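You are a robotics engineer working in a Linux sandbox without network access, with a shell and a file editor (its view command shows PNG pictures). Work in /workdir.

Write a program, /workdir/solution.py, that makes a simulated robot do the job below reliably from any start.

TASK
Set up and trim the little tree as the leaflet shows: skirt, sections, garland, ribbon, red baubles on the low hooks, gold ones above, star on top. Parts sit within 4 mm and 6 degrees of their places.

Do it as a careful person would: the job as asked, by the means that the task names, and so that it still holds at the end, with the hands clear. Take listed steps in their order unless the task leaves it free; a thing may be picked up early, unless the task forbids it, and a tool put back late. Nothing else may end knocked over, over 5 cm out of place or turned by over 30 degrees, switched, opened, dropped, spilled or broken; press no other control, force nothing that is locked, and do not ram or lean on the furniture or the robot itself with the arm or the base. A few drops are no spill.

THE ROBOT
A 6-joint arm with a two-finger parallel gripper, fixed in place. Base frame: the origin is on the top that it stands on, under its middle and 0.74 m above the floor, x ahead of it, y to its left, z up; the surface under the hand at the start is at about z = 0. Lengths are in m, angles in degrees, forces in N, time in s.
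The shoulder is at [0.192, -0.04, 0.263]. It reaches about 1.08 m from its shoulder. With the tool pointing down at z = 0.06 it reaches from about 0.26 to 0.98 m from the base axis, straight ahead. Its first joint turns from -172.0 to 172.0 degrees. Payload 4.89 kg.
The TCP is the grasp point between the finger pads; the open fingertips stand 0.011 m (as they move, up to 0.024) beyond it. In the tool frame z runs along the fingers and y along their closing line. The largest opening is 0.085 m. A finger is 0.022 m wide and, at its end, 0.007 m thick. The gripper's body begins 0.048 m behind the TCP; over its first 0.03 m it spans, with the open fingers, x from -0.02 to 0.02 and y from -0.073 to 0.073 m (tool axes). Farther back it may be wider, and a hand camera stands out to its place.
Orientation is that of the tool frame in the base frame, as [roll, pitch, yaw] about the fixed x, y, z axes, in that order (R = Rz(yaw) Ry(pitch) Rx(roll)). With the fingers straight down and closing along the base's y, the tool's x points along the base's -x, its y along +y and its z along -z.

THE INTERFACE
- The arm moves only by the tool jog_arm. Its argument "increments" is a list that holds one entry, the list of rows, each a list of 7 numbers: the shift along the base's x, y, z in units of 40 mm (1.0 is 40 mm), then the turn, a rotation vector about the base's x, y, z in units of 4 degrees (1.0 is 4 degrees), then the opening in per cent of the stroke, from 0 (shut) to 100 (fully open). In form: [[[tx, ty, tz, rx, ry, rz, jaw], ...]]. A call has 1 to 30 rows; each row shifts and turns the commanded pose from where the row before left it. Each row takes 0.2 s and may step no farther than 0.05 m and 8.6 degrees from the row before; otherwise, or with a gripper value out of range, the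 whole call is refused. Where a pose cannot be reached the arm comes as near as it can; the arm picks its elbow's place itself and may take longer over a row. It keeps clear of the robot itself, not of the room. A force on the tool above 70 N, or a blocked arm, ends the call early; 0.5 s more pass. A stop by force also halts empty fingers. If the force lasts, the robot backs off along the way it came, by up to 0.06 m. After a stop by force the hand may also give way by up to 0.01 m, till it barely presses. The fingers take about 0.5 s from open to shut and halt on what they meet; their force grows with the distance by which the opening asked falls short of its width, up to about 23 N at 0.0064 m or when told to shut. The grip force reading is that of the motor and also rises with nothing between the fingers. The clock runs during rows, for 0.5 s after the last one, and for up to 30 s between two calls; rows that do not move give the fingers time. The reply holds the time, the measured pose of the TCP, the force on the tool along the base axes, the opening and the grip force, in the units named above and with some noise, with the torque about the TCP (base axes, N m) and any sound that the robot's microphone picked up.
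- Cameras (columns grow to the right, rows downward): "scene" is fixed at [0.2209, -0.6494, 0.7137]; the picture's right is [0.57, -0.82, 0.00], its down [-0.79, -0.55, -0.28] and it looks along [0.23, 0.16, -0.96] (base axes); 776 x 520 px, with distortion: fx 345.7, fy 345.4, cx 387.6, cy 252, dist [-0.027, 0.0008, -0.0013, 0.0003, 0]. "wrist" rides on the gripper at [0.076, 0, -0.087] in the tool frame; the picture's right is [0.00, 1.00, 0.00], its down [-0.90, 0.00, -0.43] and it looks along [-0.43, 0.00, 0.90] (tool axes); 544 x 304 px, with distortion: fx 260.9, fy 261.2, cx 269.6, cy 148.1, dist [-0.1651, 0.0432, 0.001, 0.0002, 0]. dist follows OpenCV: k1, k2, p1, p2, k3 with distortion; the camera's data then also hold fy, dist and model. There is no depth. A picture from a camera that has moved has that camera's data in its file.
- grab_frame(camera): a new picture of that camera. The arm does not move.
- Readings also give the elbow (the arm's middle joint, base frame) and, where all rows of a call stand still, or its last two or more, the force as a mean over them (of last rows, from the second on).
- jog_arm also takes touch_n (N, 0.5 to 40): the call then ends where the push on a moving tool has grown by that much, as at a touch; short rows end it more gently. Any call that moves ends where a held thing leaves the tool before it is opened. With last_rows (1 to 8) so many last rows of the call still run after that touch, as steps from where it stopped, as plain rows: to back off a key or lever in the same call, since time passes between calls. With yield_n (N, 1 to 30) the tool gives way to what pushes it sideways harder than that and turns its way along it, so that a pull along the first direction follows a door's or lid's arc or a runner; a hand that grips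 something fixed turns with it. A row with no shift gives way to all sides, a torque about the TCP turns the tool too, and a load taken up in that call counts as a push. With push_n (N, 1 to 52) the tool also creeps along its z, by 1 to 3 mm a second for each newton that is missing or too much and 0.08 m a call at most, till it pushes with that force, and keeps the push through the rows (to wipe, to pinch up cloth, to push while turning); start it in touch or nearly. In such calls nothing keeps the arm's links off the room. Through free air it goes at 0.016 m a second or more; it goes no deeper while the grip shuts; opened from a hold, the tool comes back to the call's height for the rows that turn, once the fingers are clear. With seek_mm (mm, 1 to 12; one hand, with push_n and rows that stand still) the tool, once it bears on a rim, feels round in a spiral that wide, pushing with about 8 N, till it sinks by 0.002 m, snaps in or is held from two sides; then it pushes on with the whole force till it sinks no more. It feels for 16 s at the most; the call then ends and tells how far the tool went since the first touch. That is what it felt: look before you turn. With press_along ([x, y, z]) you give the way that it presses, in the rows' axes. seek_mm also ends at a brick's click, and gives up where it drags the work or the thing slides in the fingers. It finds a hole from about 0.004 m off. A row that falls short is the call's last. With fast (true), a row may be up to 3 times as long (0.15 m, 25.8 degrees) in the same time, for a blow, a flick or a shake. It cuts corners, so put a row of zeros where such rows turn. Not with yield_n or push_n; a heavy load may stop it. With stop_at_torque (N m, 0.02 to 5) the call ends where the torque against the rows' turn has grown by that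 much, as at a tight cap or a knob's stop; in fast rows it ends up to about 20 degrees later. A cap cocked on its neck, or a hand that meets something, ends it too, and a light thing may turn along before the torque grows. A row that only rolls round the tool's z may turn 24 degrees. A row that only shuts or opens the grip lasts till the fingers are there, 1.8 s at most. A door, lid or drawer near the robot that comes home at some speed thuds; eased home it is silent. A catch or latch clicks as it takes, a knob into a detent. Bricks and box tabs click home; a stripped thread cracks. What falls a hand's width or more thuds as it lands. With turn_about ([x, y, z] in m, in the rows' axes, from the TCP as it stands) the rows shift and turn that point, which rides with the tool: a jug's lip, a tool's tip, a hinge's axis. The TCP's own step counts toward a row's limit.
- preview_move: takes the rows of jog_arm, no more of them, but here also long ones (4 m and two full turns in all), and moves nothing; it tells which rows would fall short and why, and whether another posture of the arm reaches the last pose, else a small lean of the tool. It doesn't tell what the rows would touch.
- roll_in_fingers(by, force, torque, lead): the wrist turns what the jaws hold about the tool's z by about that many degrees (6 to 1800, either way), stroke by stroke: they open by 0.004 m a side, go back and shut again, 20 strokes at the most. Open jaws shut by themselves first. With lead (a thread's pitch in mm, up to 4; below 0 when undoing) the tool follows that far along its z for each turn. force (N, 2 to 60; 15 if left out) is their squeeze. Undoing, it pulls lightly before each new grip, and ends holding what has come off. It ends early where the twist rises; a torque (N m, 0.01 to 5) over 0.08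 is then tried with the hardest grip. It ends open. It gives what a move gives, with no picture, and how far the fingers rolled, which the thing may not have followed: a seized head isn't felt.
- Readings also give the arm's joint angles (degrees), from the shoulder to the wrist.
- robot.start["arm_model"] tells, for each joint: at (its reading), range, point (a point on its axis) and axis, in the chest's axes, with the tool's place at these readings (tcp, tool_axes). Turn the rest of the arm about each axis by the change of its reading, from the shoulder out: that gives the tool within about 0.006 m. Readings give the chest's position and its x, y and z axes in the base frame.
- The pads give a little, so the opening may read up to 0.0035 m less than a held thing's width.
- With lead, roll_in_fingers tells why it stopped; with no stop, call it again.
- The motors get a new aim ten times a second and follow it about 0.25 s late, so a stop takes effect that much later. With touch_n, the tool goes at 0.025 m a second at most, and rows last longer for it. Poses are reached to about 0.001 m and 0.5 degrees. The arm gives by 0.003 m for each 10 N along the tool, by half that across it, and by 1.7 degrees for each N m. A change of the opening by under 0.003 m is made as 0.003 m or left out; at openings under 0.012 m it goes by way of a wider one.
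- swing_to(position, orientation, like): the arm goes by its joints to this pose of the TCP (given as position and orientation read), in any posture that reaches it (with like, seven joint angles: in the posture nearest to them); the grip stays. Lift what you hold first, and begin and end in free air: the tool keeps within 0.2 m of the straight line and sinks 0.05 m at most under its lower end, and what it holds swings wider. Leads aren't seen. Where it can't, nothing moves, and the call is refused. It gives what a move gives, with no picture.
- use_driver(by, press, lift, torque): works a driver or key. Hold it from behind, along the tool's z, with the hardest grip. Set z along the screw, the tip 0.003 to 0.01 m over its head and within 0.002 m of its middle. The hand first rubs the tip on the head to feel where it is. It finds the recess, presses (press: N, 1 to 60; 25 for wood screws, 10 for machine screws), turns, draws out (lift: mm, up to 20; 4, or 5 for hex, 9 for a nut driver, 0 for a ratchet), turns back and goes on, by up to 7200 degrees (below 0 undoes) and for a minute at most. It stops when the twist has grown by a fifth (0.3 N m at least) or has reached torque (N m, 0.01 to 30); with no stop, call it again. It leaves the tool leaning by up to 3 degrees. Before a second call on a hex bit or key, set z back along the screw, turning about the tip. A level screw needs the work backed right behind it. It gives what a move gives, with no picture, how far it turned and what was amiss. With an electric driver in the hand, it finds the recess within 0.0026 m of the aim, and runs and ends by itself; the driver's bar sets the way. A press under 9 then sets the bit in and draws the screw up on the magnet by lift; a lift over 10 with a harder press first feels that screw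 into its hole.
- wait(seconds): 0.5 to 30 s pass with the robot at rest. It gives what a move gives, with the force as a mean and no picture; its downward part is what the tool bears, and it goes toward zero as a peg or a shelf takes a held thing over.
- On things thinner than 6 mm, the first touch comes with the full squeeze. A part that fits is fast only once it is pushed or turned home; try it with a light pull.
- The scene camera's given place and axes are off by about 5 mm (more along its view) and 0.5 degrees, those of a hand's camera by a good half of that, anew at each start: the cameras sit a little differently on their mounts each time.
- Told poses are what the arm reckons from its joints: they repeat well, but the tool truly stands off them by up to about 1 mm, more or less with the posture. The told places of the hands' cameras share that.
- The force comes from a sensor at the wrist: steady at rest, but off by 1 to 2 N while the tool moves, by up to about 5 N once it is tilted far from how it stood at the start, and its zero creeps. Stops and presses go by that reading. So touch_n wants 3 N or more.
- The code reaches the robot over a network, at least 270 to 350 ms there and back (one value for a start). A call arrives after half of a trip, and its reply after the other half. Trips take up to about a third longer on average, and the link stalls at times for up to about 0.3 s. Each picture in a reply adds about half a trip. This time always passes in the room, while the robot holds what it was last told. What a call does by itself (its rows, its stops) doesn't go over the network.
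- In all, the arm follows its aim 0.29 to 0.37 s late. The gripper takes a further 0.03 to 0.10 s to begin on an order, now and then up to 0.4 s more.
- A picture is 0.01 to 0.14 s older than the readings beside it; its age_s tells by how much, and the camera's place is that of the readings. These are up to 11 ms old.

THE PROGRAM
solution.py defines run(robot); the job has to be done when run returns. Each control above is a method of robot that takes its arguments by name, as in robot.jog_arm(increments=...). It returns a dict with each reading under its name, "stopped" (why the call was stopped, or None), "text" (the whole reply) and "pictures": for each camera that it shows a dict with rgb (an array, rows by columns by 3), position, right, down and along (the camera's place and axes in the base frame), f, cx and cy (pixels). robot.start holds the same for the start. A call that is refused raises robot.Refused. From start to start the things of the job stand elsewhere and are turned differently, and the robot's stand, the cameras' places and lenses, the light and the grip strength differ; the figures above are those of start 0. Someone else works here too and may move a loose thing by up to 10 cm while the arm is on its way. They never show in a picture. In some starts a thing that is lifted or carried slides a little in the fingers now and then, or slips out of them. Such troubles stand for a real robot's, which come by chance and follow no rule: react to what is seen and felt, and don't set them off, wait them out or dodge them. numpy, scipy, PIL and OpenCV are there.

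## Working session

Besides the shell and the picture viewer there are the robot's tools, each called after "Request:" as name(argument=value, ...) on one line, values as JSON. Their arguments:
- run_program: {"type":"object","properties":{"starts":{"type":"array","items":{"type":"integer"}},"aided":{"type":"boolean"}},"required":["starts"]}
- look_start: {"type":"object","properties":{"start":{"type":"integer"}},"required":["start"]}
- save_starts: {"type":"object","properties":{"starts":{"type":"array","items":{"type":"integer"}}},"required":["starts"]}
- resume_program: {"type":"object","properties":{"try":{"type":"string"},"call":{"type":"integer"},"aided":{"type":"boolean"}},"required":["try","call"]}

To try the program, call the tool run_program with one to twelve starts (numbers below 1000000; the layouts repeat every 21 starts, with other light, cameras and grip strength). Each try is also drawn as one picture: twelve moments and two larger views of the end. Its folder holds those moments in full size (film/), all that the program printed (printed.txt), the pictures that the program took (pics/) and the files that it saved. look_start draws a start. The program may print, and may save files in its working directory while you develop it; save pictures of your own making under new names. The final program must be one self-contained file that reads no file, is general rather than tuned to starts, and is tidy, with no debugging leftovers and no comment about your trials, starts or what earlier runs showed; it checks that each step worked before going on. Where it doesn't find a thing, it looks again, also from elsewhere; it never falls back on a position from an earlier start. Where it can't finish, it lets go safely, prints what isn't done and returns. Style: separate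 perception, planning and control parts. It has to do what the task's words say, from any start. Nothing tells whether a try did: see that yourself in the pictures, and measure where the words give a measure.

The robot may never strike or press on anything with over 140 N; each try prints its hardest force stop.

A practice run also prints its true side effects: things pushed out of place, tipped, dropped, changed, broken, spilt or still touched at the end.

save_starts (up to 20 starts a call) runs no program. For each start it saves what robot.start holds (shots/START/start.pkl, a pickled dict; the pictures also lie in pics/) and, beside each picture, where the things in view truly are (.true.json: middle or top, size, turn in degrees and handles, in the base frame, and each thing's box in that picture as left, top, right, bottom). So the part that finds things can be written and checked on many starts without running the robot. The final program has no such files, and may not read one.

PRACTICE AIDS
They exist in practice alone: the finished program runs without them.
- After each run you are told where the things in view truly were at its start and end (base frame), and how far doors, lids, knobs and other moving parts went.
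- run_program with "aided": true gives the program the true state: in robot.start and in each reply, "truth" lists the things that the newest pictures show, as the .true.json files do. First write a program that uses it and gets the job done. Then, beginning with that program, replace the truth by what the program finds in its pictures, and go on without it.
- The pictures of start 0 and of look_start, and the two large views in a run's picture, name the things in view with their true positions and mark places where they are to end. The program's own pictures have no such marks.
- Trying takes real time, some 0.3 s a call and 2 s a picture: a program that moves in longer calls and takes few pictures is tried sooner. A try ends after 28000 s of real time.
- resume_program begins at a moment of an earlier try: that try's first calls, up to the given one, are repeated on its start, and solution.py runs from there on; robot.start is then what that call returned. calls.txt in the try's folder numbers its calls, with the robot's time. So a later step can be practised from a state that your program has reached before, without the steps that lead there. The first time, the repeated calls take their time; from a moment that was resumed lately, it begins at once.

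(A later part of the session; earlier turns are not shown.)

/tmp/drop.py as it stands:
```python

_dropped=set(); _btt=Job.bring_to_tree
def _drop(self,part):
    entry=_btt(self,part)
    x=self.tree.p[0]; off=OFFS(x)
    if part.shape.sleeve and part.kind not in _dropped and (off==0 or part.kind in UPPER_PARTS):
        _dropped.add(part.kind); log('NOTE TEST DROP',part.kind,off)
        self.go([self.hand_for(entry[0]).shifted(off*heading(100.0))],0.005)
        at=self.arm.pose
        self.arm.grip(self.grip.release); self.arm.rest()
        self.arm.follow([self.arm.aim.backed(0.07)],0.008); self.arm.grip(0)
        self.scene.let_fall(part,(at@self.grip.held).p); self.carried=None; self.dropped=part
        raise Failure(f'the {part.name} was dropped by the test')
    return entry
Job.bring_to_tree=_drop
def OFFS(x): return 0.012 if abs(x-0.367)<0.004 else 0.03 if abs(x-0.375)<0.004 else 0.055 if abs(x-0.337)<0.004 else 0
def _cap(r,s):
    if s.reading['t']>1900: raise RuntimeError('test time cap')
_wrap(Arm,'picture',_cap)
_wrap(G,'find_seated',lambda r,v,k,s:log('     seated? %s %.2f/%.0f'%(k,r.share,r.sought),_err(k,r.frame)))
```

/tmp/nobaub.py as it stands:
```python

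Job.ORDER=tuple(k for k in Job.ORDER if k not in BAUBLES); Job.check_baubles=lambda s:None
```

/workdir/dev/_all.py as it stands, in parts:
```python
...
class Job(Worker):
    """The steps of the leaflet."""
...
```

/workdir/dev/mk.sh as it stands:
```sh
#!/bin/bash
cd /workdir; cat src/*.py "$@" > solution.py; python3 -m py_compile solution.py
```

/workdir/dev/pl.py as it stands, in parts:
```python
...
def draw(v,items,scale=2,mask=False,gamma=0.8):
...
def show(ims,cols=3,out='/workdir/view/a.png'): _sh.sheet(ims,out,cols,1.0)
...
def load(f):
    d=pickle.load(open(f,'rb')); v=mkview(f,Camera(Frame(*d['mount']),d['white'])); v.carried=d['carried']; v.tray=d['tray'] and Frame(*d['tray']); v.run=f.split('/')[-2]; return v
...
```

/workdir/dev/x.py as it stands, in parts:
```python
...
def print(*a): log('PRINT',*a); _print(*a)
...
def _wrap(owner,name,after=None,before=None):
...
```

```bash
cd /workdir; cat src/24_find.py; cat src/40_arm.py
```

```text
@dataclass(frozen=True)
class Fix:
    """Where a thing was measured, and how well."""
    frame: Frame
    hits: float            # points of its outline found in their places
    sought: float          # points in view

    @property
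    def share(self):
        return self.hits / max(self.sought, 1)

    @property
    def merit(self):
        """Like the share, but a fix that rests on few points counts for less."""
        return self.hits / (self.sought + 20)


def best_of(fixes):
    return max(fixes, key=lambda fix: fix.merit, default=None)


def doubts(x, y, z, about_x, about_y, about_z):
    """How far a placement may be off: shifts in millimetres and turns in degrees."""
    return np.maximum([x / 1000, y / 1000, z / 1000, about_x, about_y, about_z], 1e-6)


def likeness(views, outline, p, R, slack):
    """For many placements, how like the outline the pictures are there (1 at most)."""
    total, seen = np.zeros(len(p)), np.zeros(len(p))
    for view in views:
        pixels = view.pixels(view.eye.inverse()(p))
        near = np.flatnonzero(np.all(np.abs(pixels / view.rgb.shape[1::-1] - 0.5) < 0.75, 1))
        for chunk in np.array_split(near, 1 + len(near) // 2000):
            score, count = view.scores(outline, p[chunk], R[chunk], slack)
            total[chunk] += score
            seen[chunk] += count
    return total / (seen + 0.25 * len(outline.points))


def measure(views, outline, guess, doubt, pivot=None, draws=400):
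    """Fits an outline near a guess that may be off by doubt, along and about the axes of the pivot."""
    pivot = pivot or guess
    local = pivot.inverse() @ guess
    samples = np.random.default_rng(0).normal(size=(draws, 6))
    turns = turn(samples[:, 3:] * doubt[3:])
    merit = likeness(views, outline, pivot(samples[:, :3] * doubt[:3] + turns @ local.p), pivot.R @ turns @ local.R, 0.001)
    merit -= 0.004 * np.sum(samples ** 2, 1)
    fixes = []
    for start in [np.zeros(6), *samples[np.argsort(-merit)[:3]] * doubt]:
        x, counts = adjust([(view, outline) for view in views],
                           lambda x: [view.eye.inverse() @ pivot @ nudge(x) @ local for view in views], doubt, 4, start)
        hits, sought = counts.sum(0)
        fixes.append((hits - 0.5 * np.sum((x / doubt) ** 2), Fix(pivot @ nudge(x) @ local, hits, sought)))
    return max(fixes, key=lambda item: item[0])[1]


def table_grid(centre, radius, step):
    """Points at the height of the centre."""
    axis = np.arange(-radius, radius + step / 2, step)
    offsets = np.stack(np.meshgrid(axis, axis, 0.0), -1).reshape(-1, 3)
    points = centre + offsets[np.linalg.norm(offsets, axis=1) <= radius]
    return points[np.all((points[:, :2] > WORK_LOW) & (points[:, :2] < WORK_HIGH), 1)]


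def placements(points, frames):
    """Each of the frames set at each of the points."""
    p, R = stacked(frames)
    return (points[None] + p[:, None]).reshape(-1, 3), np.repeat(R, len(points), 0)


def peaks(views, outline, p, R, slack, count):
    """Those of many placements, apart from each other, at which the pictures are most like an outline."""
    merit, found = likeness(views, outline, p, R, slack), []
    while len(found) < count and merit.max(initial=0) > 0.15:
        k = merit.argmax()
        found.append(Frame(p[k], R[k]))
        merit[(np.linalg.norm(p - p[k], axis=1) < 4 * slack) & (np.sum(R * R[k], (1, 2)) > 2.5)] = 0
    return found


def best_turn(views, outline, frame, angles, radius):
    """The turn about its own axis, and the shift across it, at which a thing looks most like the pictures."""
    p, R = placements(table_grid(np.zeros(3), radius, 0.0025), [turned(spin(angle)) for angle in angles])
    return (peaks(views, outline, frame(p), frame.R @ R, 0.001, 1) + [frame])[0]


def find_tray(views, outline, centre, radius):
    fixes, poses = [], [turned(spin(yaw)) for yaw in range(0, 180, 10)]
    for frame in peaks(views, bulk_of("tray"), *placements(table_grid(centre, radius, 0.012), poses), 0.012, 3):
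        frame = measure(views, bulk_of("tray"), frame, doubts(4, 4, 0, 0, 0, 5), draws=100).frame
        frame = best_turn(views, outline, frame, (0, 180), 0.005)
        fixes.append(measure(views, outline, frame, doubts(2, 2, 0, 0, 0, 2), draws=100))
    return best_of(fixes)


def close_in(views, kind, frame, loose):
    """Measures a round part that has been roughly found. If loose, its height and tilt are in doubt too."""
    outline, period, draws = outline_of(kind), KINDS[kind].period, 400 if loose else 100
    frame = measure(views, bulk_of(kind), frame, doubts(4, 4, 5 * loose, 5 * loose, 5 * loose, 0), draws=draws).frame
    if period:
        frame = best_turn(views, outline, frame, np.arange(0, period, 1.5), 0.0125)
    return measure(views, outline, frame, doubts(2, 2, 3 * loose, 3 * loose, 3 * loose, 2 * bool(period)), draws=draws)


def find_level(views, kind, points):
    """The best match for a round part that stands level on one of these points."""
    frames = peaks(views, bulk_of(kind), *placements(points, [turned(np.eye(3))]), 0.006, 4)
    return best_of([close_in(views, kind, frame, False) for frame in frames])


def find_propped(views, kind, points, relief):
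    """The best match for a round part that lies on other things, tilted so that its middle is as low as it can be."""
    body, middle = part_spheres(kind), KINDS[kind].middle * UP
    tilts = turn([np.zeros(3)] + [tilt * heading(way) for tilt in (4, 9, 15, 22, 29, 36) for way in range(0, 360, 20)])
    heights = []
    for R in tilts:
        offsets = (body[:, :3] - middle) @ R.T
        heights.append((relief(points[:, None] + offsets) + body[:, 3] - offsets[:, 2]).max(1))
    R = tilts[np.argmin(heights, 0)]
    p = points + np.min(heights, 0)[:, None] * UP - R @ middle
    return best_of([close_in(views, kind, frame, True) for frame in peaks(views, bulk_of(kind), p, R, 0.007, 4)])


def find_seated(views, kind, seat):
    """The best match for a part that sits on its own peg, however it is turned."""
    outline, period = (outline_of("small from the side"), 0) if kind == "small" else (outline_of(kind), KINDS[kind].period)
    frame = best_turn(views, outline, seat, np.arange(0, period or 1, 1.5), 0.0)
    return measure(views, outline, frame, doubts(1.5, 1.5, 2, 0, 0, 2 * bool(period)))


def measure_tipped(views, frame):
    return measure(views, outline_of("small from the side"), frame, doubts(3, 3, 1, 1, 1, 4), Frame(frame(0.07 * UP)))


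def find_tipped(views, points):
    """The best match for the small section lying on its side."""
    outline, poses = outline_of("small from the side"), [turned(spin(yaw)) @ SMALL_TIPPED for yaw in range(0, 360, 8)]
    blots = peaks(views, bulk_of("small"), *placements(points, [turned(np.eye(3))]), 0.012, 4)
    frames = [frame for blot in blots
              for frame in peaks(views, outline, *placements(table_grid(blot.p, 0.05, 0.005), poses), 0.003, 2)]
    return best_of([measure_tipped(views, frame) for frame in frames])


def find_on_edge(views, points):
    """The best match for the ribbon standing on its edge."""
    poses = [turned(spin(yaw)) @ RIBBON_ON_EDGE for yaw in range(0, 360, 15)]
    frames = peaks(views, bulk_of("ribbon"), *placements(points, poses), 0.006, 4)
    return best_of([close_in(views, "ribbon", side, True) for frame in frames for side in (frame, frame @ RIBBON_INVERTED)])


def coloured_points(views, cue, points, lowest, relief):
    """Those points above the given ones, from lowest to just over the relief, that show a colour wherever they are in view."""
    points = (points + np.arange(lowest, 0.26, 0.007)[:, None, None] * UP).reshape(-1, 3)
    points = points[points[:, 2] < relief(points) + lowest + 0.012]
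    values = np.array([view.sample(cue, view.pixels(view.eye.inverse()(points))) for view in views])
    return points[np.any(values > 0.08, 0) & (np.sum(values < 0.03, 0) <= np.sum(values > 0.08, 0))]


def find_star(views, points, relief):
    """The best match for the star, lying or standing."""
    outline, centre = outline_of("star"), STAR_FACE.p
    frames, fixes = [], []
    for rest, turns, count in ((STAR_LYING, 360, 8), (upright(np.zeros(3)), 180, 3)):
        poses = [turned(spin(yaw)) @ rest.shifted(-rest(centre)) for yaw in range(0, turns, 12)]
        spots = coloured_points(views, GOLD, points, rest(centre)[2], relief)
        frames += peaks(views, bulk_of("star"), *placements(spots, poses), 0.003, count)
    for frame in frames:
        for doubt in (doubts(3, 3, 3, 10, 10, 6), doubts(1, 1, 1.5, 4, 4, 2)):
            fix = measure(views, outline, frame, doubt, Frame(frame(centre)))
            frame = fix.frame
        fixes.append(fix)
    return best_of(fixes)


def find_ball(views, kind, points, relief):
    """The best match for a bauble's ball, whichever way its loop points."""
    outline = ball_outline(kind)
    points = coloured_points(views, outline.cue[0], points, BALL_RADIUS, relief)
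    frames = peaks(views, bulk_of(kind), *placements(points, [Frame(-BALL_RADIUS * UP)]), 0.004, 5)
    return best_of([measure(views, outline, frame, doubts(3, 3, 4, 0, 0, 0), draws=150) for frame in frames])


def find_loop(views, centre):
    """How the bauble whose ball is at this point is turned."""
    axes = all_round(3000)
    axes = axes[centre[2] + 0.04 * axes[:, 2] > -0.003]
    across = unit(np.cross(axes, UP))
    R = np.concatenate([np.stack([across, np.cross(axes, across), axes], -1) @ spin(angle) for angle in range(0, 180, 12)])
    frames = peaks(views, loop_outline(), centre - BALL_RADIUS * R[:, :, 2], R, 0.001, 6)
    return best_of([measure(views, loop_outline(), f, doubts(0.5, 0.5, 0.5, 3, 3, 8), Frame(centre, f.R)) for f in frames])


def fit_held(view, kind, held, wider):
    """Fits a part in the hand near where it sat. It can slide and turn only as the pads allow."""
    part, closing, outline = view.hand @ held, view.hand.R[:, 1], outline_of(kind)
    across = unit(np.cross(closing, part.R[:, 2]))
    pivot = Frame(view.hand([0, 0, fingertip(view.gap) - 0.005]), np.column_stack([across, closing, np.cross(across, closing)]))
    if kind in BAUBLES:
        pivot, doubt = Frame(part(BALL_RADIUS * UP), pivot.R), doubts(1.4, 0.4, 1.4, 4, 4, 3)
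    elif kind == "star":
        outline, doubt = close_star_outline(part.inverse()(view.eye.p)), doubts(1, 0.5, 1.5, 0.7, 4, 2 * wider)
    else:
        doubt = doubts(1.5, 0.7, 1.5, 2, 5, 2) if kind in RINGS else doubts(1.5, 0.5, 1.5, 0.7, 3, 3)
    fix = measure([view], outline, part, doubt * [wider, 1, wider, 1, wider, 1], pivot, int(400 * wider ** 2))
    return replace(fix, frame=view.hand.inverse() @ fix.frame)


def measure_held(view, kind, held):
    """Where a part sits in the hand, given where it sat. A large slide or swing counts only if it fits clearly better."""
    near, far = (fit_held(view, kind, held, wider) for wider in (1.0, 3.0))
    if kind == "star":
        near, far = (fit_held(view, kind, fix.frame, 0.7) for fix in (near, far))
        return far if far.merit > max(1.17 * near.merit, 0.13) else near
    return far if far.hits > 2 * near.hits + 2 else near


def measure_hanging(view, kind, hung):
    """How a bauble hangs on its hook. It can lean to either side of the wire and hardly any other way."""
    return measure([view], outline_of(kind), hung, doubts(3, 1.2, 1, 1, 3, 3), hung.raised(BALL_RADIUS))


def measure_lean(view, kind, hung):
    """How far a hanging bauble leans to the side, seen from outside the tree; 0 if its loop cannot be made out."""
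    outline = ball_outline(kind) if kind == "red" else ball(BALL_RADIUS * UP, BALL_RADIUS, 40, LIGHT)
    frame = measure([view], outline, hung, doubts(3, 2, 2, 0, 0, 0)).frame
    fix = measure([view], loop_outline(), frame, doubts(0, 1.5, 1.5, 2, 5, 4), frame.raised(BALL_RADIUS))
    return float(np.degrees(np.arcsin((hung.inverse() @ fix.frame).R[0, 2]))) * (fix.share > 0.15)


def measure_crown(view, frame):
    """The star on the tree's top, where it is free to turn. A large turn counts only if it fits clearly better."""
    near, *far = (measure([view], close_star_outline(guess.inverse()(view.eye.p)), guess, doubts(1.5, 1.5, 1, 0, 0, 5))
                  for guess in (frame @ turned(spin(angle)) for angle in (0, -10, 10, -20, 20)))
    return best_of(far) if best_of(far).merit > 1.06 * near.merit else near


def measure_section(views, outline, frame):
    """A section on the tree, where it is free to turn. A large turn counts only if it fits clearly better."""
    near = measure(views, outline, frame, doubts(1.5, 1.5, 0.7, 0, 0, 1.5))
    far = measure(views, outline, frame, doubts(1.5, 1.5, 0.7, 0, 0, 20), draws=3000)
    return far if far.hits > 1.3 * near.hits + 1 else near


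# ======================================================================================
# Control
# ======================================================================================

class Failure(Exception):
    """A step did not work as planned."""


class Arm:
    """Turns ways and grips into the robot's calls and keeps its newest readings."""

    def __init__(self, robot):
        self.robot = robot
        self.reading = robot.start
        self.opening = min(self.gap, STROKE)
        self.aim = self.pose

    @property
    def pose(self):
        R = Rotation.from_euler("xyz", self.reading["orientation"], degrees=True).as_matrix()
        return Frame(np.array(self.reading["position"], float), R)

    @property
    def gap(self):
        return float(self.reading["finger_gap"])

    def holds(self, width):
        """Whether the fingers have stopped on a thing of this width."""
        return abs(self.gap - width) < 0.003 and self.gap > EMPTY_GAP

    def rows(self, poses):
        rows = []
        for last, pose in zip([self.aim] + poses, poses):
            spin_by = Rotation.from_matrix(pose.R @ last.R.T).as_rotvec(degrees=True)
            rows.append([float(v) for v in (*((pose.p - last.p) / 0.04), *(spin_by / 4), 100 * self.opening / STROKE)])
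        return rows

    def can_follow(self, way, then=()):
        """Whether the robot itself finds a way, and the poses that follow it, to be in its reach."""
        poses = [way[k] for k in np.unique(np.linspace(0, len(way) - 1, 30 - len(then)).round().astype(int))]
        try:
            return "fall short" not in self.robot.preview_move(increments=[self.rows(poses + list(then))])["text"]
        except self.robot.Refused:
            return False

    def jog(self, poses, **options):
        """One row for each pose. Tells whether all rows ran."""
        rows = self.rows(poses)
        for first in range(0, len(rows), 30):
            self.reading = self.robot.jog_arm(increments=[rows[first:first + 30]], **options)
            if self.reading["stopped"]:
                self.aim = self.pose
                return False
        self.aim = poses[-1]
        return True

    def follow(self, way, step):
        """Runs along a way in rows of this length (one for all of it, or one for each leg), starting and stopping smoothly."""
        poses, angle = [self.aim] + list(way), np.clip(300 * step, 3.0, 7.5)
        turns = Rotation.from_matrix([f.R for f in poses])
        points = np.array([f.p for f in poses])
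        cost = np.maximum(np.linalg.norm(np.diff(points, axis=0), axis=1) / step,
                          np.degrees((turns[1:] * turns[:-1].inv()).magnitude()) / angle) + 1e-6
        marks = np.concatenate([[0], np.cumsum(cost)])
        n = int(np.ceil(marks[-1] + 2))
        pace = np.minimum(np.minimum(np.arange(1, n + 1), np.arange(n, 0, -1)) / 3, 1)
        at = np.minimum(np.cumsum(pace) / pace.sum(), 1) * marks[-1]
        rows = [Frame(np.array([np.interp(s, marks, points[:, k]) for k in range(3)]), R)
                for s, R in zip(at, Slerp(marks, turns)(at).as_matrix())]
        return self.jog(rows + rows[-1:])

    def reckon(self):
        """In free air the measured pose is the commanded one: this takes out what has crept in."""
        self.aim = self.pose

    def feel(self, pose, force, step=0.0015):
        """Creeps straight to a pose. Tells whether it met something on the way."""
        way = straight(self.aim, pose, step)
        return not self.jog(way, touch_n=force)

    def grip(self, opening):
        self.opening = float(np.clip(opening, 0, STROKE))
        self.jog([self.aim])

    def rest(self):
        """Lets the arm come to rest."""
        self.reading = self.robot.wait(seconds=0.5)

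    def picture(self):
        return self.robot.grab_frame(camera="wrist")["pictures"]["wrist"]
```

```bash
cd /workdir; cat runs/067_start3021/printed.txt | cut -c1-200; grep -n "TEST DROP middle" runs/067_start3021/log.txt; awk '/TEST DROP middle/{f=1} f' runs/067_start3021/log.txt | cut -c1-160 | head -70
```

```text
Trouble: the middle section was dropped by the test.
Trouble: there is no way to grip the middle section.
Trouble: the middle section is not where it was.
Trouble: there is no way to grip the middle section.
Trouble: there is no way to grip the middle section.
Trouble: the middle section is not where it was.
Trouble: the middle section is not to be found.
Giving up: the same step keeps failing.
Not in place: middle section, small section, ribbon, red bauble 1, red bauble 2, red bauble 3, red bauble 4, gold bauble 1, gold bauble 2, gold bauble 3, gold bauble 4, star.
92:NOTE TEST DROP middle 0.055
NOTE TEST DROP middle 0.055
     shut to 0.0
PRINT Trouble: the middle section was dropped by the test.
     jog {'touch_n': 10} t 306.8 [0.3269, -0.4361, 0.3697] left [-0.2 -0.2  0.2] F [0.5, -0.2, 0.7] gap 0.0 None
  # p030_middle_build_check_tree t 316.2 hand [ 0.482 -0.492  0.211] [-0. 25. -0.]
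   !! MOVED p030_middle_build_check_tree wired bead garland [-12.  44.  -1.  -9.] 23
  # p031_middle_build_check_tree t 325.3 hand [ 0.19  -0.493  0.211] [180.  25.   0.]
     fix tree OK 0.32/240 [ 0.3355 -0.4922 -0.0001] yaw -3.5 tilt 0.0  
== middle t 325.3 cpu 78
  # p032_middle_locate_on_its_peg t 329.5 hand [ 0.381 -0.492  0.332] [180. -20.   0.]
  # p033_middle_locate_on_its_peg t 334.5 hand [ 0.336 -0.498  0.337] [90. -8.  0.]
  # p034_middle_locate_on_its_peg t 339.5 hand [ 0.301 -0.493  0.333] [-180.    4.   -0.]
  # p035_middle_locate_on_its_peg t 344.5 hand [ 0.335 -0.566  0.322] [-90.  16.  -0.]
     seated? middle 0.18/144 err 26 -113 85 y43 tilt 0/70
     fix seated !!NO 0.18/144 [ 0.3363 -0.4914  0.1455] yaw 1.3 tilt 0.0  
  # p036_middle_locate_sight t 347.6 hand [ 0.328 -0.525  0.308] [-90.  20.  -0.]
  # p037_middle_locate_sight t 351.5 hand [ 0.253 -0.482  0.307] [-150.   20.   -0.]
  # p038_middle_locate_sight t 361.4 hand [ 0.401 -0.482  0.307] [-30.  20.  -0.]
     fix middle OK 0.29/110 [ 0.2717 -0.3747  0.    ] yaw 21.1 tilt 0.0 err -38 3 -60 y-27 tilt 0/70 
  # p039_middle_locate_sight t 373.3 hand [ 0.347 -0.332  0.192] [30. 20.  0.]
  # p040_middle_locate_sight t 382.4 hand [ 0.21  -0.436  0.192] [-135.   20.   -0.]
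  # p041_middle_locate_sight t 388.6 hand [ 0.272 -0.289  0.193] [90. 20. -0.]
     fix middle OK 0.20/103 [ 0.3135 -0.4279  0.0945] yaw 74.1 tilt 37.4 err -11 -28 25 y26 tilt 37/70 
  # p042_middle_locate_sight t 398.9 hand [ 0.307 -0.331  0.282] [90. 20.  0.]
  # p043_middle_locate_sight t 403.1 hand [ 0.381 -0.375  0.282] [30. 20. -0.]
  # p044_middle_locate_sight t 408.8 hand [ 0.233 -0.375  0.282] [150.  20.   0.]
     fix middle OK 0.25/115 [ 0.228 -0.465 -0.   ] yaw 41.5 tilt 0.0 err -82 -87 -61 y-7 tilt 0/70 
  # p045_middle_locate_searches t 418.3 hand [ 0.158 -0.343  0.257] [120.  20.  -0.]
  # p046_middle_locate_searches t 423.9 hand [ 0.092 -0.502  0.258] [-165.   20.    0.]
     fix middle OK 0.41/58 [ 0.3043 -0.4334  0.1075] yaw 60.9 tilt 46.7 err -25 -30 33 y13 tilt 47/70 
  # p047_middle_locate_sight t 433.8 hand [ 0.212 -0.444  0.292] [-165.   20.   -0.]
  # p048_middle_locate_sight t 437.9 hand [ 0.274 -0.505  0.294] [-105.   20.   -0.]
  # p049_middle_locate_sight t 445.0 hand [ 0.235 -0.361  0.294] [135.  20.   0.]
     fix middle OK 0.27/132 [ 0.3155 -0.423   0.0952] yaw 71.1 tilt 42.1 err -11 -21 23 y23 tilt 42/70 
NOTE shift middle section
   grip middle section None
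   grip middle section None
   grip middle section None
   grip middle section None
PRINT Trouble: there is no way to grip the middle section.
     jog {'touch_n': 10} t 459.5 [0.2349, -0.3605, 0.3336] left [ 0.1 -0.2  0. ] F [-0.4, -1.3, 0.5] gap 0.0 None
  # p050_middle_build_check_tree t 465.3 hand [ 0.483 -0.493  0.21 ] [-0. 25. -0.]
  # p051_middle_build_check_tree t 474.2 hand [ 0.19  -0.492  0.21 ] [-180.   25.   -0.]
     fix tree OK 0.32/240 [ 0.3356 -0.4924 -0.0001] yaw -3.5 tilt 0.0  
== middle t 474.2 cpu 121
  # p052_middle_locate_sight t 478.1 hand [ 0.221 -0.412  0.282] [-180.   20.    0.]
  # p053_middle_locate_sight t 482.3 hand [ 0.265 -0.487  0.282] [-120.   20.   -0.]
  # p054_middle_locate_sight t 488.0 hand [ 0.264 -0.337  0.282] [120.  20.   0.]
     fix middle OK 0.21/132 [ 0.3053 -0.4239  0.1016] yaw 72.3 tilt 41.0 err -20 -22 30 y24 tilt 41/70 
NOTE shift middle section
   grip middle section [-105.   15.   -0.] world [-24. -20. -22.]
  # p055_middle_take_close_on t 506.2 hand [ 0.277 -0.36   0.204] [-24. -20. -22.]
     fix middle !!NO 0.01/38 [ 0.3053 -0.4239  0.1016] yaw 72.3 tilt 41.0 err -20 -22 30 y24 tilt 41/70 
PRINT Trouble: the middle section is not where it was.
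     jog {'touch_n': 10} t 509.9 [0.2767, -0.3599, 0.2428] left [0.  0.2 0.8] F [-0.7, -2.1, 0.8] gap 0.0432 None
  # p056_middle_build_check_tree t 513.4 hand [ 0.483 -0.492  0.21 ] [ 1. 25.  0.]
  # p057_middle_build_check_tree t 524.9 hand [ 0.19  -0.493  0.21 ] [-180.   25.   -0.]
     fix tree OK 0.31/240 [ 0.3356 -0.4925 -0.0001] yaw -3.5 tilt 0.0  
== middle t 524.9 cpu 134
  # p058_middle_locate_sight t 528.7 hand [ 0.213 -0.412  0.289] [180.  20.   0.]
  # p059_middle_locate_sight t 532.6 hand [ 0.255 -0.338  0.288] [120.  20.  -0.]
  # p060_middle_locate_sight t 538.5 hand [ 0.255 -0.488  0.288] [-120.   20.    0.]
     fix middle OK 0.25/121 [ 0.3085 -0.4235  0.0976] yaw 65.9 tilt 45.9 err -18 -19 24 y18 tilt 46/70 
NOTE shift middle section
   grip middle section None
   grip middle section None
   grip middle section None
   grip middle section None
PRINT Trouble: there is no way to grip the middle section.
     jog {'touch_n': 10} t 551.7 [0.255, -0.4872, 0.3282] left [ 0.  -0.3  0.1] F [-0.3, -1.0, 0.7] gap 0.0432 None
```

```bash
cd /workdir; cat > /tmp/a.py <<'E'
exec(open('/workdir/dev/pl.py').read())
vs=[load(glob.glob(f'/workdir/runs/067_start3021/p{n:03d}*')[0]) for n in (39,40,41,42,43,44,47,48,49)]
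show([draw(v,[],scale=1.1) for v in vs],3)
print([t for t in vs[0].truth if 'middle' in t['name'] or 'garl' in t['name']])
E
python3 /tmp/a.py; cat src/22_outlines.py
```

```text
[{'name': 'wired bead garland', 'centre': [0.324, -0.447, 0.109], 'size': [0.14, 0.14, 0.014], 'yaw': -111.0, 'tilt': 23, 'foot_top_z': [0.065, 0.153]}, {'name': 'middle tree section', 'centre': [0.31, -0.378, 0.104], 'size': [0.222, 0.222, 0.097], 'yaw': 48.0, 'tilt': 70, 'foot_top_z': [-0.051, 0.26]}]


def hook_outline(shape):
    notch = np.array([shape.hook, 0, HOOK_NOTCH_Z])
    ends = notch + [-0.012, 0, 0.0042], np.array([shape.hook + HOOK_TIP_OUT, 0, HOOK_TIP_Z])
    return line(ends[0], notch, 5, GOLD, radius=0.0013, wire=True) + line(notch, ends[1], 7, GOLD, radius=0.0013, wire=True)


def loop_outline():
    loop = circle(LOOP_RADIUS, 0.0, 32, GOLD, radius=0.0008, wire=True).moved(Frame(LOOP_Z * UP, turn([90, 0, 0])))
    return loop[loop.points[:, 2] > 0.035]


def whole_star(facet):
    """The outline of one of the star's facets, repeated on both faces of its five points."""
    return around(facet + facet.moved(turned(turn([180, 0, 0]))), 5).moved(STAR_FACE)


def star_outline():
    """Five points with a ridge on either face, on a sleeve."""
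    tip, corner, bulge = STAR_FACET
    facet = line(tip, corner, 4, GOLD, inward=-tip, blunt=0.45) + line(tip, bulge, 4, GOLD, inward=-tip, blunt=0.85)
    sleeve = both_sides(line(0.002 * UP, 0.021 * UP, 5, GOLD, radius=0.009)) + circle(0.009, 0.0, 16, GOLD, (-1, 1), blunt=0.707)
    return whole_star(facet) + sleeve


def inside_star(points):
    x, y, z = np.moveaxis(STAR_FACE.inverse()(points), -1, 0)
    folded = np.hypot(x, y)[..., None] * heading(np.abs(wrap(np.degrees(np.arctan2(y, x)), 72))) + np.abs(z)[..., None] * UP
    sleeve = np.interp(points[..., 2], (0, SLEEVE_LENGTH, 0.036), (SLEEVE_RADIUS, SLEEVE_RADIUS, 0.004), 0, 0)
    return (folded @ np.linalg.solve(STAR_FACET, np.ones(3)) < 0.97) | (np.linalg.norm(points[..., :2], axis=-1) < 0.97 * sleeve)


def close_star_outline(eye):
    """The star as seen from close by, from this point in its frame: also the folds, which may be light on either side."""
    tip, corner, bulge = STAR_FACET
    facet = (line(tip, corner, 4, LIGHT) + line(tip, bulge, 5, LIGHT)
             + line(corner, bulge, 2, LIGHT) + line(corner, -bulge, 1, LIGHT))
    folds = whole_star(facet) + circle(SLEEVE_RADIUS, 0.0, 24, LIGHT) + circle(SLEEVE_RADIUS, SLEEVE_LENGTH, 24, LIGHT)
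    outline = both_sides(folds) + star_outline()
    rays = outline.points[:, None] + unit(eye - outline.points)[:, None] * np.arange(0.001, 0.06, 0.001)[:, None]
    return outline[~inside_star(rays).any(1) | (outline.radius > 0)]


def tray_sides():
    """The tray's four sides, each with its upper and lower edge."""
    corners = TRAY_HALF * np.array([(1, 1, 1), (-1, 1, 1), (-1, -1, 1), (1, -1, 1), (1, 1, 1)])
    sides = [line(a + level * UP, b + level * UP, int(np.linalg.norm(b - a) / 0.014), GOLD,
                  inward=-unit((a + b) * [1, 1, 0]) - np.sign(level) * UP, blunt=0.707)
             for a, b in zip(corners, corners[1:]) for level in (-TRAY_HALF[2], TRAY_HALF[2])]
    return reduce(Outline.__add__, sides)


@cache
def outline_of(kind):
    """The outline by which a thing is measured."""
    if kind == "stand":
        return circle(0.0518, 0.005, 60, DARK, (-1, 0))
    if kind == "skirt":
        return (circle(0.064, 0.0115, 60, DARK, (-1, -0.3), blunt=0.2) + circle(0.0852, 0.003, 40, RED, (-1, 0.4), blunt=0.2)
                + circle(0.0115, 0.044, 20, DARK, (-1, 0)))
    if kind == "garland":
        return both_sides(circle(0.064, 0.005, 47, RED, radius=0.0043))
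    if kind == "ribbon":
        return (circle(0.0507, 0.0003, 50, GOLD, (-0.37, 0.93), radius=0.0009)
                + circle(0.0441, 0.0174, 50, GOLD, (0.37, -0.93), radius=0.0009))
    if kind == "small":
        tip = np.array([0.0537, 0, 0.0095])
        return around(edge([tip], heading(np.array([55.0, 90, 125])), DARK, 0.0061)
                      + both_sides(line(tip, tip - [0.002, 0, 0], 2, DARK, radius=0.0044)), 13)
    if kind == "small from the side":
        rod = (both_sides(line(0.069 * UP, 0.098 * UP, 10, DARK, radius=0.0047))
               + circle(0.0047, 0.099, 12, DARK, (-1, -1), blunt=0.707))
        return rod + around(line([0.026, 0, 0.05], [0.055, 0, 0.017], 5, DARK, inward=-heading(0.0), blunt=0.95), 20)
    if kind in SECTIONS:
        return around(hook_outline(KINDS[kind]), 4)
    if kind in BAUBLES:
        return ball_outline(kind) + loop_outline()
    return star_outline()


def ball_outline(kind, count=40):
    return ball(BALL_RADIUS * UP, 0.97 * BALL_RADIUS, count, RED if kind == "red" else GOLD)


def trimmed_outline(section, baubles):
    """A section's hooks, with the balls of these baubles under them."""
    balls = [bulk_of(part.kind).moved(section.frame.inverse() @ hung_frame(section, part.hook)) for part in baubles]
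    return reduce(Outline.__add__, balls, outline_of(section.kind))


def tray_outline(baubles):
    """The tray with these baubles in their pockets and the other pockets empty."""
    empty = circle(0.0096, 0.0096 - POCKETS[0][2], 16, DARK, (-1, 0))
    return reduce(Outline.__add__, [empty.moved(Frame(pocket)) for pocket in free_pockets(baubles)]
                  + [bulk_of(part.kind).moved(part.seat) for part in baubles], tray_sides())


@cache
def bulk_of(kind):
    """A rougher outline by which a thing is sought."""
    if kind in SECTIONS:
        return circle({"large": 0.098, "middle": 0.074, "small": 0.047}[kind], 0.012, 37, DARK, (-1, 0))
    if kind == "garland":
        return circle(0.064, 0.005, 31, RED, radius=0.005, wire=True)
    if kind == "ribbon":
        return circle(0.048, 0.009, 31, GOLD, radius=0.006, wire=True)
    if kind in BAUBLES:
        return ball_outline(kind, 16)
    return (tray_sides() if kind == "tray" else outline_of(kind))[::2]
```

View /workdir/view/a.png

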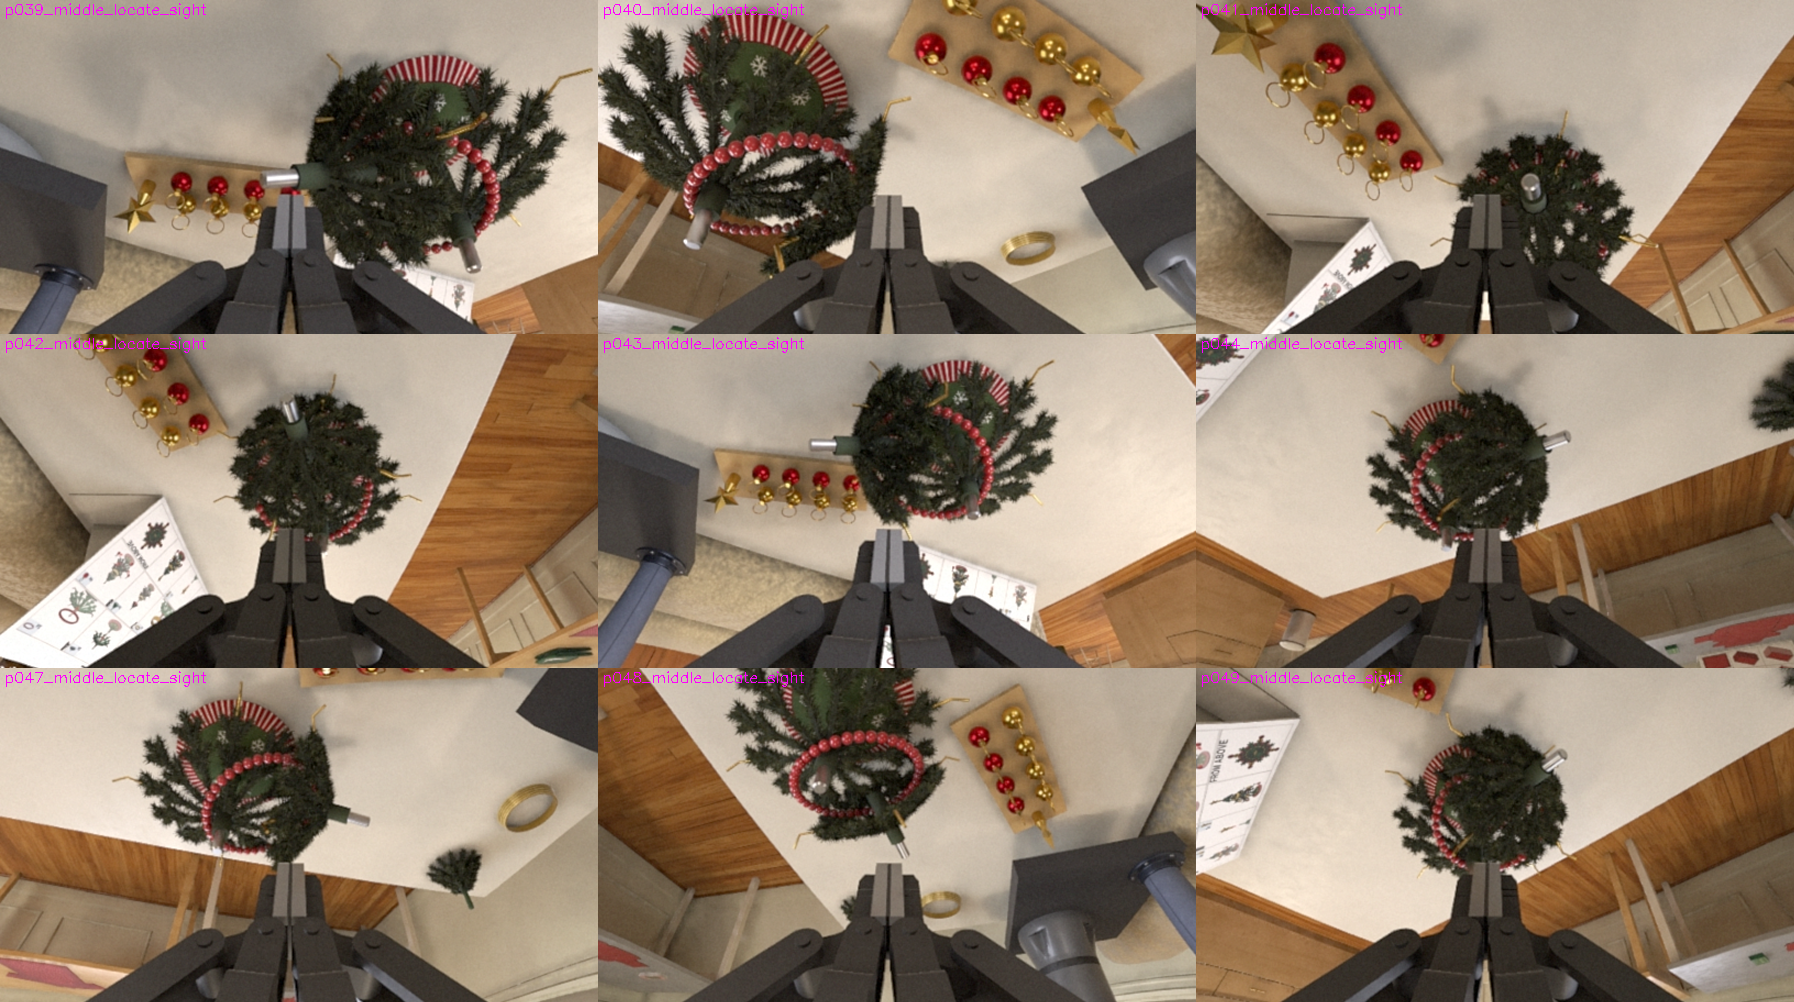

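```bash
cd /workdir; python3 dev/rs.py 067_start2 59; cat > /tmp/g.py <<'E'

def _ast(r,job,robot): job.scene.parts['garland'].astray=True
_wrap(Job,'__init__',_ast)
Job.ORDER=Job.ORDER[:4]
E
dev/mk.sh dev/x.py dev/state.py /tmp/g.py; head -3 runs/067_start2/calls.txt
```

```text
p059_garland_build_check_tree.pkl resume at call 228 ['229', '493.2', 's', 'grab_frame']
1 1.6 s jog_arm
2 2.0 s preview_move
3 7.0 s jog_arm
```

Request:
resume_program(try="067_start2", call=228, aided=true)

```text
start 2: the program ran to its end; ended at 588 s after 46 calls; force stops 0; side effects: none; picture: runs/068_start2/film.png
truly, at the start (base frame, m): little tree stand middle [0.313, -0.489, 0.047], turned 90.0 degrees; mini red bauble middle [0.213, -0.383, 0.034], turned 89.0 degrees; mini red bauble middle [0.214, -0.337, 0.034], turned 89.0 degrees; large tree section middle [0.304, -0.887, 0.047], turned 93.0 degrees; mini red bauble middle [0.215, -0.291, 0.034], turned 89.0 degrees; mini red bauble middle [0.216, -0.245, 0.034], turned 89.0 degrees; small tree section middle [0.474, -0.066, 0.05], turned 96.0 degrees; mini gold bauble middle [0.167, -0.382, 0.034], turned 89.0 degrees; mini gold bauble middle [0.168, -0.336, 0.034], turned 89.0 degrees; wired bead garland middle [0.205, -0.665, 0.005], turned 90.0 degrees; mini gold bauble middle [0.169, -0.29, 0.034], turned 89.0 degrees; mini gold bauble middle [0.17, -0.244, 0.034], turned 89.0 degrees; middle tree section middle [0.388, -0.286, 0.044], turned 82.0 degrees; wired ribbon hoop middle [0.225, -0.013, 0.009], turned 56.0 degrees; star topper middle [0.194, -0.195, 0.049], turned 89.0 degrees; little tree skirt middle [0.432, -0.662, 0.022], turned 97.0 degrees
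truly, at the end (base frame, m): little tree stand middle [0.362, -0.523, 0.047], turned 88.0 degrees; mini red bauble middle [0.213, -0.383, 0.034], turned 89.0 degrees; mini red bauble middle [0.214, -0.337, 0.034], turned 89.0 degrees; large tree section middle [0.362, -0.523, 0.117], turned 85.0 degrees; mini red bauble middle [0.215, -0.291, 0.034], turned 89.0 degrees; mini red bauble middle [0.216, -0.245, 0.034], turned 89.0 degrees; small tree section middle [0.474, -0.066, 0.05], turned 96.0 degrees; mini gold bauble middle [0.167, -0.382, 0.034], turned 89.0 degrees; mini gold bauble middle [0.168, -0.336, 0.034], turned 89.0 degrees; wired bead garland middle [0.361, -0.523, 0.109], turned 84.0 degrees; mini gold bauble middle [0.169, -0.29, 0.034], turned 89.0 degrees; mini gold bauble middle [0.17, -0.244, 0.034], turned 89.0 degrees; middle tree section middle [0.388, -0.286, 0.044], turned 82.0 degrees; wired ribbon hoop middle [0.225, -0.013, 0.009], turned 56.0 degrees; star topper middle [0.194, -0.195, 0.049], turned 89.0 degrees; little tree skirt middle [0.361, -0.523, 0.023], turned 101.0 degrees
Not in place: middle section, small section, ribbon, red bauble 1, red bauble 2, red bauble 3, red bauble 4, gold bauble 1, gold bauble 2, gold bauble 3, gold bauble 4, star.
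```

```bash
cd /workdir; dev/mk.sh dev/x.py /tmp/nobaub.py /tmp/drop.py
```

```text
(no output)
```

Request:
run_program(starts=[3014,3018,3019], aided=true)

```text
start 3014: the program ran to its end; ended at 1818 s after 842 calls; force stops 0; side effects: none; picture: runs/069_start3014/film.png
truly, at the start (base frame, m): little tree stand middle [0.367, -0.515, 0.047], turned 88.0 degrees; mini red bauble middle [0.245, -0.447, 0.034], turned 94.0 degrees; mini red bauble middle [0.242, -0.401, 0.034], turned 94.0 degrees; large tree section middle [0.306, -0.919, 0.047], turned 74.0 degrees; mini red bauble middle [0.239, -0.355, 0.034], turned 94.0 degrees; mini red bauble middle [0.236, -0.309, 0.034], turned 94.0 degrees; small tree section middle [0.467, -0.044, 0.05], turned 85.0 degrees; mini gold bauble middle [0.199, -0.45, 0.034], turned 94.0 degrees; mini gold bauble middle [0.196, -0.404, 0.034], turned 94.0 degrees; wired bead garland middle [0.197, -0.648, 0.005], turned 93.0 degrees; mini gold bauble middle [0.193, -0.358, 0.034], turned 94.0 degrees; mini gold bauble middle [0.19, -0.313, 0.034], turned 94.0 degrees; middle tree section middle [0.426, -0.292, 0.044], turned 85.0 degrees; wired ribbon hoop middle [0.252, -0.005, 0.009], turned 74.0 degrees; star topper middle [0.209, -0.261, 0.049], turned 94.0 degrees; little tree skirt middle [0.435, -0.675, 0.022], turned 90.0 degrees
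truly, at the end (base frame, m): mini red bauble middle [0.245, -0.447, 0.034], turned 94.0 degrees; mini red bauble middle [0.242, -0.401, 0.034], turned 94.0 degrees; large tree section middle [0.367, -0.515, 0.117], turned 90.0 degrees; mini red bauble middle [0.239, -0.355, 0.034], turned 94.0 degrees; mini red bauble middle [0.236, -0.309, 0.034], turned 94.0 degrees; small tree section middle [0.467, -0.044, 0.05], turned 85.0 degrees; mini gold bauble middle [0.199, -0.45, 0.034], turned 94.0 degrees; mini gold bauble middle [0.196, -0.404, 0.034], turned 94.0 degrees; wired bead garland middle [0.368, -0.515, 0.11], turned 148.0 degrees; mini gold bauble middle [0.193, -0.358, 0.034], turned 94.0 degrees; mini gold bauble middle [0.19, -0.313, 0.034], turned 94.0 degrees; middle tree section middle [0.384, -0.351, 0.038], turned -128.0 degrees; wired ribbon hoop middle [0.252, -0.005, 0.009], turned 74.0 degrees; star topper middle [0.209, -0.261, 0.049], turned 94.0 degrees; little tree skirt middle [0.366, -0.514, 0.023], turned 89.0 degrees
Trouble: the middle section was dropped by the test.
Trouble: the garland is not in its place.
Trouble: there is no way to grip the middle section.
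Trouble: there is no way to grip the middle section.
Trouble: the middle section is not where it was.
Trouble: there is no way to grip the middle section.
Trouble: the middle section is not where it was.
Giving up: the same step keeps failing.
Not in place: middle section, small section, ribbon, red bauble 1, red bauble 2, red bauble 3, red bauble 4, gold bauble 1, gold bauble 2, gold bauble 3, gold bauble 4, star.

start 3018: the program ran to its end; ended at 1148 s after 505 calls; force stops 0; side effects: none; picture: runs/069_start3018/film.png
truly, at the start (base frame, m): little tree stand middle [0.375, -0.48, 0.047], turned 76.0 degrees; mini red bauble middle [0.197, -0.37, 0.034], turned 80.0 degrees; mini red bauble middle [0.204, -0.325, 0.034], turned 80.0 degrees; large tree section middle [0.301, -0.915, 0.047], turned 104.0 degrees; mini red bauble middle [0.212, -0.28, 0.034], turned 80.0 degrees; mini red bauble middle [0.22, -0.234, 0.034], turned 80.0 degrees; small tree section middle [0.471, -0.056, 0.05], turned 84.0 degrees; mini gold bauble middle [0.151, -0.363, 0.034], turned 80.0 degrees; mini gold bauble middle [0.159, -0.317, 0.034], turned 80.0 degrees; wired bead garland middle [0.204, -0.639, 0.005], turned 74.0 degrees; mini gold bauble middle [0.167, -0.272, 0.034], turned 80.0 degrees; mini gold bauble middle [0.174, -0.227, 0.034], turned 80.0 degrees; middle tree section middle [0.414, -0.275, 0.044], turned 94.0 degrees; wired ribbon hoop middle [0.26, -0.06, 0.009], turned 125.0 degrees; star topper middle [0.205, -0.181, 0.049], turned 80.0 degrees; little tree skirt middle [0.402, -0.654, 0.022], turned 88.0 degrees
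truly, at the end (base frame, m): mini red bauble middle [0.197, -0.37, 0.034], turned 80.0 degrees; mini red bauble middle [0.204, -0.325, 0.034], turned 80.0 degrees; large tree section middle [0.374, -0.479, 0.117], turned 101.0 degrees; mini red bauble middle [0.212, -0.28, 0.034], turned 80.0 degrees; mini red bauble middle [0.22, -0.234, 0.034], turned 80.0 degrees; small tree section middle [0.471, -0.056, 0.05], turned 84.0 degrees; mini gold bauble middle [0.151, -0.363, 0.034], turned 80.0 degrees; mini gold bauble middle [0.159, -0.317, 0.034], turned 80.0 degrees; wired bead garland middle [0.355, -0.439, 0.109], turned 65.0 degrees; mini gold bauble middle [0.167, -0.272, 0.034], turned 80.0 degrees; mini gold bauble middle [0.174, -0.227, 0.034], turned 80.0 degrees; middle tree section middle [0.322, -0.377, 0.106], turned 59.0 degrees; wired ribbon hoop middle [0.26, -0.06, 0.009], turned 125.0 degrees; star topper middle [0.205, -0.181, 0.049], turned 80.0 degrees; little tree skirt middle [0.374, -0.48, 0.023], turned 87.0 degrees
Trouble: the middle section was dropped by the test.
Trouble: the fingers missed the middle section.
Trouble: the middle section is not where it was.
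Trouble: the hand was held up on its way.
Trouble: the hand was held up on its way.
Trouble: the hand was held up on its way.
Trouble: the hand was held up on its way.
Giving up: the same step keeps failing.
Not in place: middle section, small section, ribbon, red bauble 1, red bauble 2, red bauble 3, red bauble 4, gold bauble 1, gold bauble 2, gold bauble 3, gold bauble 4, star.

start 3019: the program ran to its end; ended at 1370 s after 574 calls; force stops 0; side effects: none; picture: runs/069_start3019/film.png
truly, at the start (base frame, m): little tree stand middle [0.352, -0.475, 0.047], turned 102.0 degrees; large tree section middle [0.392, -0.902, 0.047], turned 95.0 degrees; mini red bauble middle [0.238, -0.261, 0.034], turned 107.0 degrees; mini red bauble middle [0.225, -0.217, 0.034], turned 107.0 degrees; small tree section middle [0.466, -0.041, 0.05], turned 90.0 degrees; mini gold bauble middle [0.208, -0.318, 0.034], turned 107.0 degrees; wired bead garland middle [0.22, -0.649, 0.005], turned 87.0 degrees; mini gold bauble middle [0.194, -0.274, 0.034], turned 107.0 degrees; mini gold bauble middle [0.181, -0.23, 0.034], turned 107.0 degrees; middle tree section middle [0.425, -0.285, 0.044], turned 90.0 degrees; wired ribbon hoop middle [0.302, -0.043, 0.009], turned 75.0 degrees; star topper middle [0.189, -0.176, 0.049], turned 107.0 degrees; little tree skirt middle [0.416, -0.661, 0.022], turned 79.0 degrees; bauble holder middle [0.216, -0.268, 0.014], turned 107.0 degrees
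truly, at the end (base frame, m): mini red bauble middle [0.264, -0.347, 0.034], turned 107.0 degrees; mini red bauble middle [0.251, -0.303, 0.034], turned 107.0 degrees; large tree section middle [0.352, -0.474, 0.117], turned 123.0 degrees; mini red bauble middle [0.238, -0.259, 0.034], turned 107.0 degrees; mini red bauble middle [0.225, -0.215, 0.034], turned 107.0 degrees; small tree section middle [0.352, -0.475, 0.262], turned 95.0 degrees; mini gold bauble middle [0.22, -0.361, 0.034], turned 107.0 degrees; mini gold bauble middle [0.207, -0.317, 0.034], turned 107.0 degrees; wired bead garland middle [0.349, -0.476, 0.11], turned 165.0 degrees; mini gold bauble middle [0.194, -0.273, 0.034], turned 107.0 degrees; mini gold bauble middle [0.181, -0.228, 0.034], turned 107.0 degrees; middle tree section middle [0.351, -0.475, 0.188], turned 124.0 degrees; wired ribbon hoop middle [0.349, -0.475, 0.184], turned 81.0 degrees; star topper middle [0.351, -0.474, 0.333], turned -57.0 degrees; little tree skirt middle [0.353, -0.474, 0.023], turned 85.0 degrees
Trouble: the skirt was dropped by the test.
Trouble: the large section slipped out of the fingers.
Trouble: the large section was dropped by the test.
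Trouble: the middle section was dropped by the test.
Trouble: the small section was dropped by the test.
Trouble: the star was dropped by the test.
Trouble: the hand met something on its way to the star.
Trouble: the hand met something on its way to the star.
Not in place: red bauble 1, red bauble 2, red bauble 3, red bauble 4, gold bauble 1, gold bauble 2, gold bauble 3, gold bauble 4.
```

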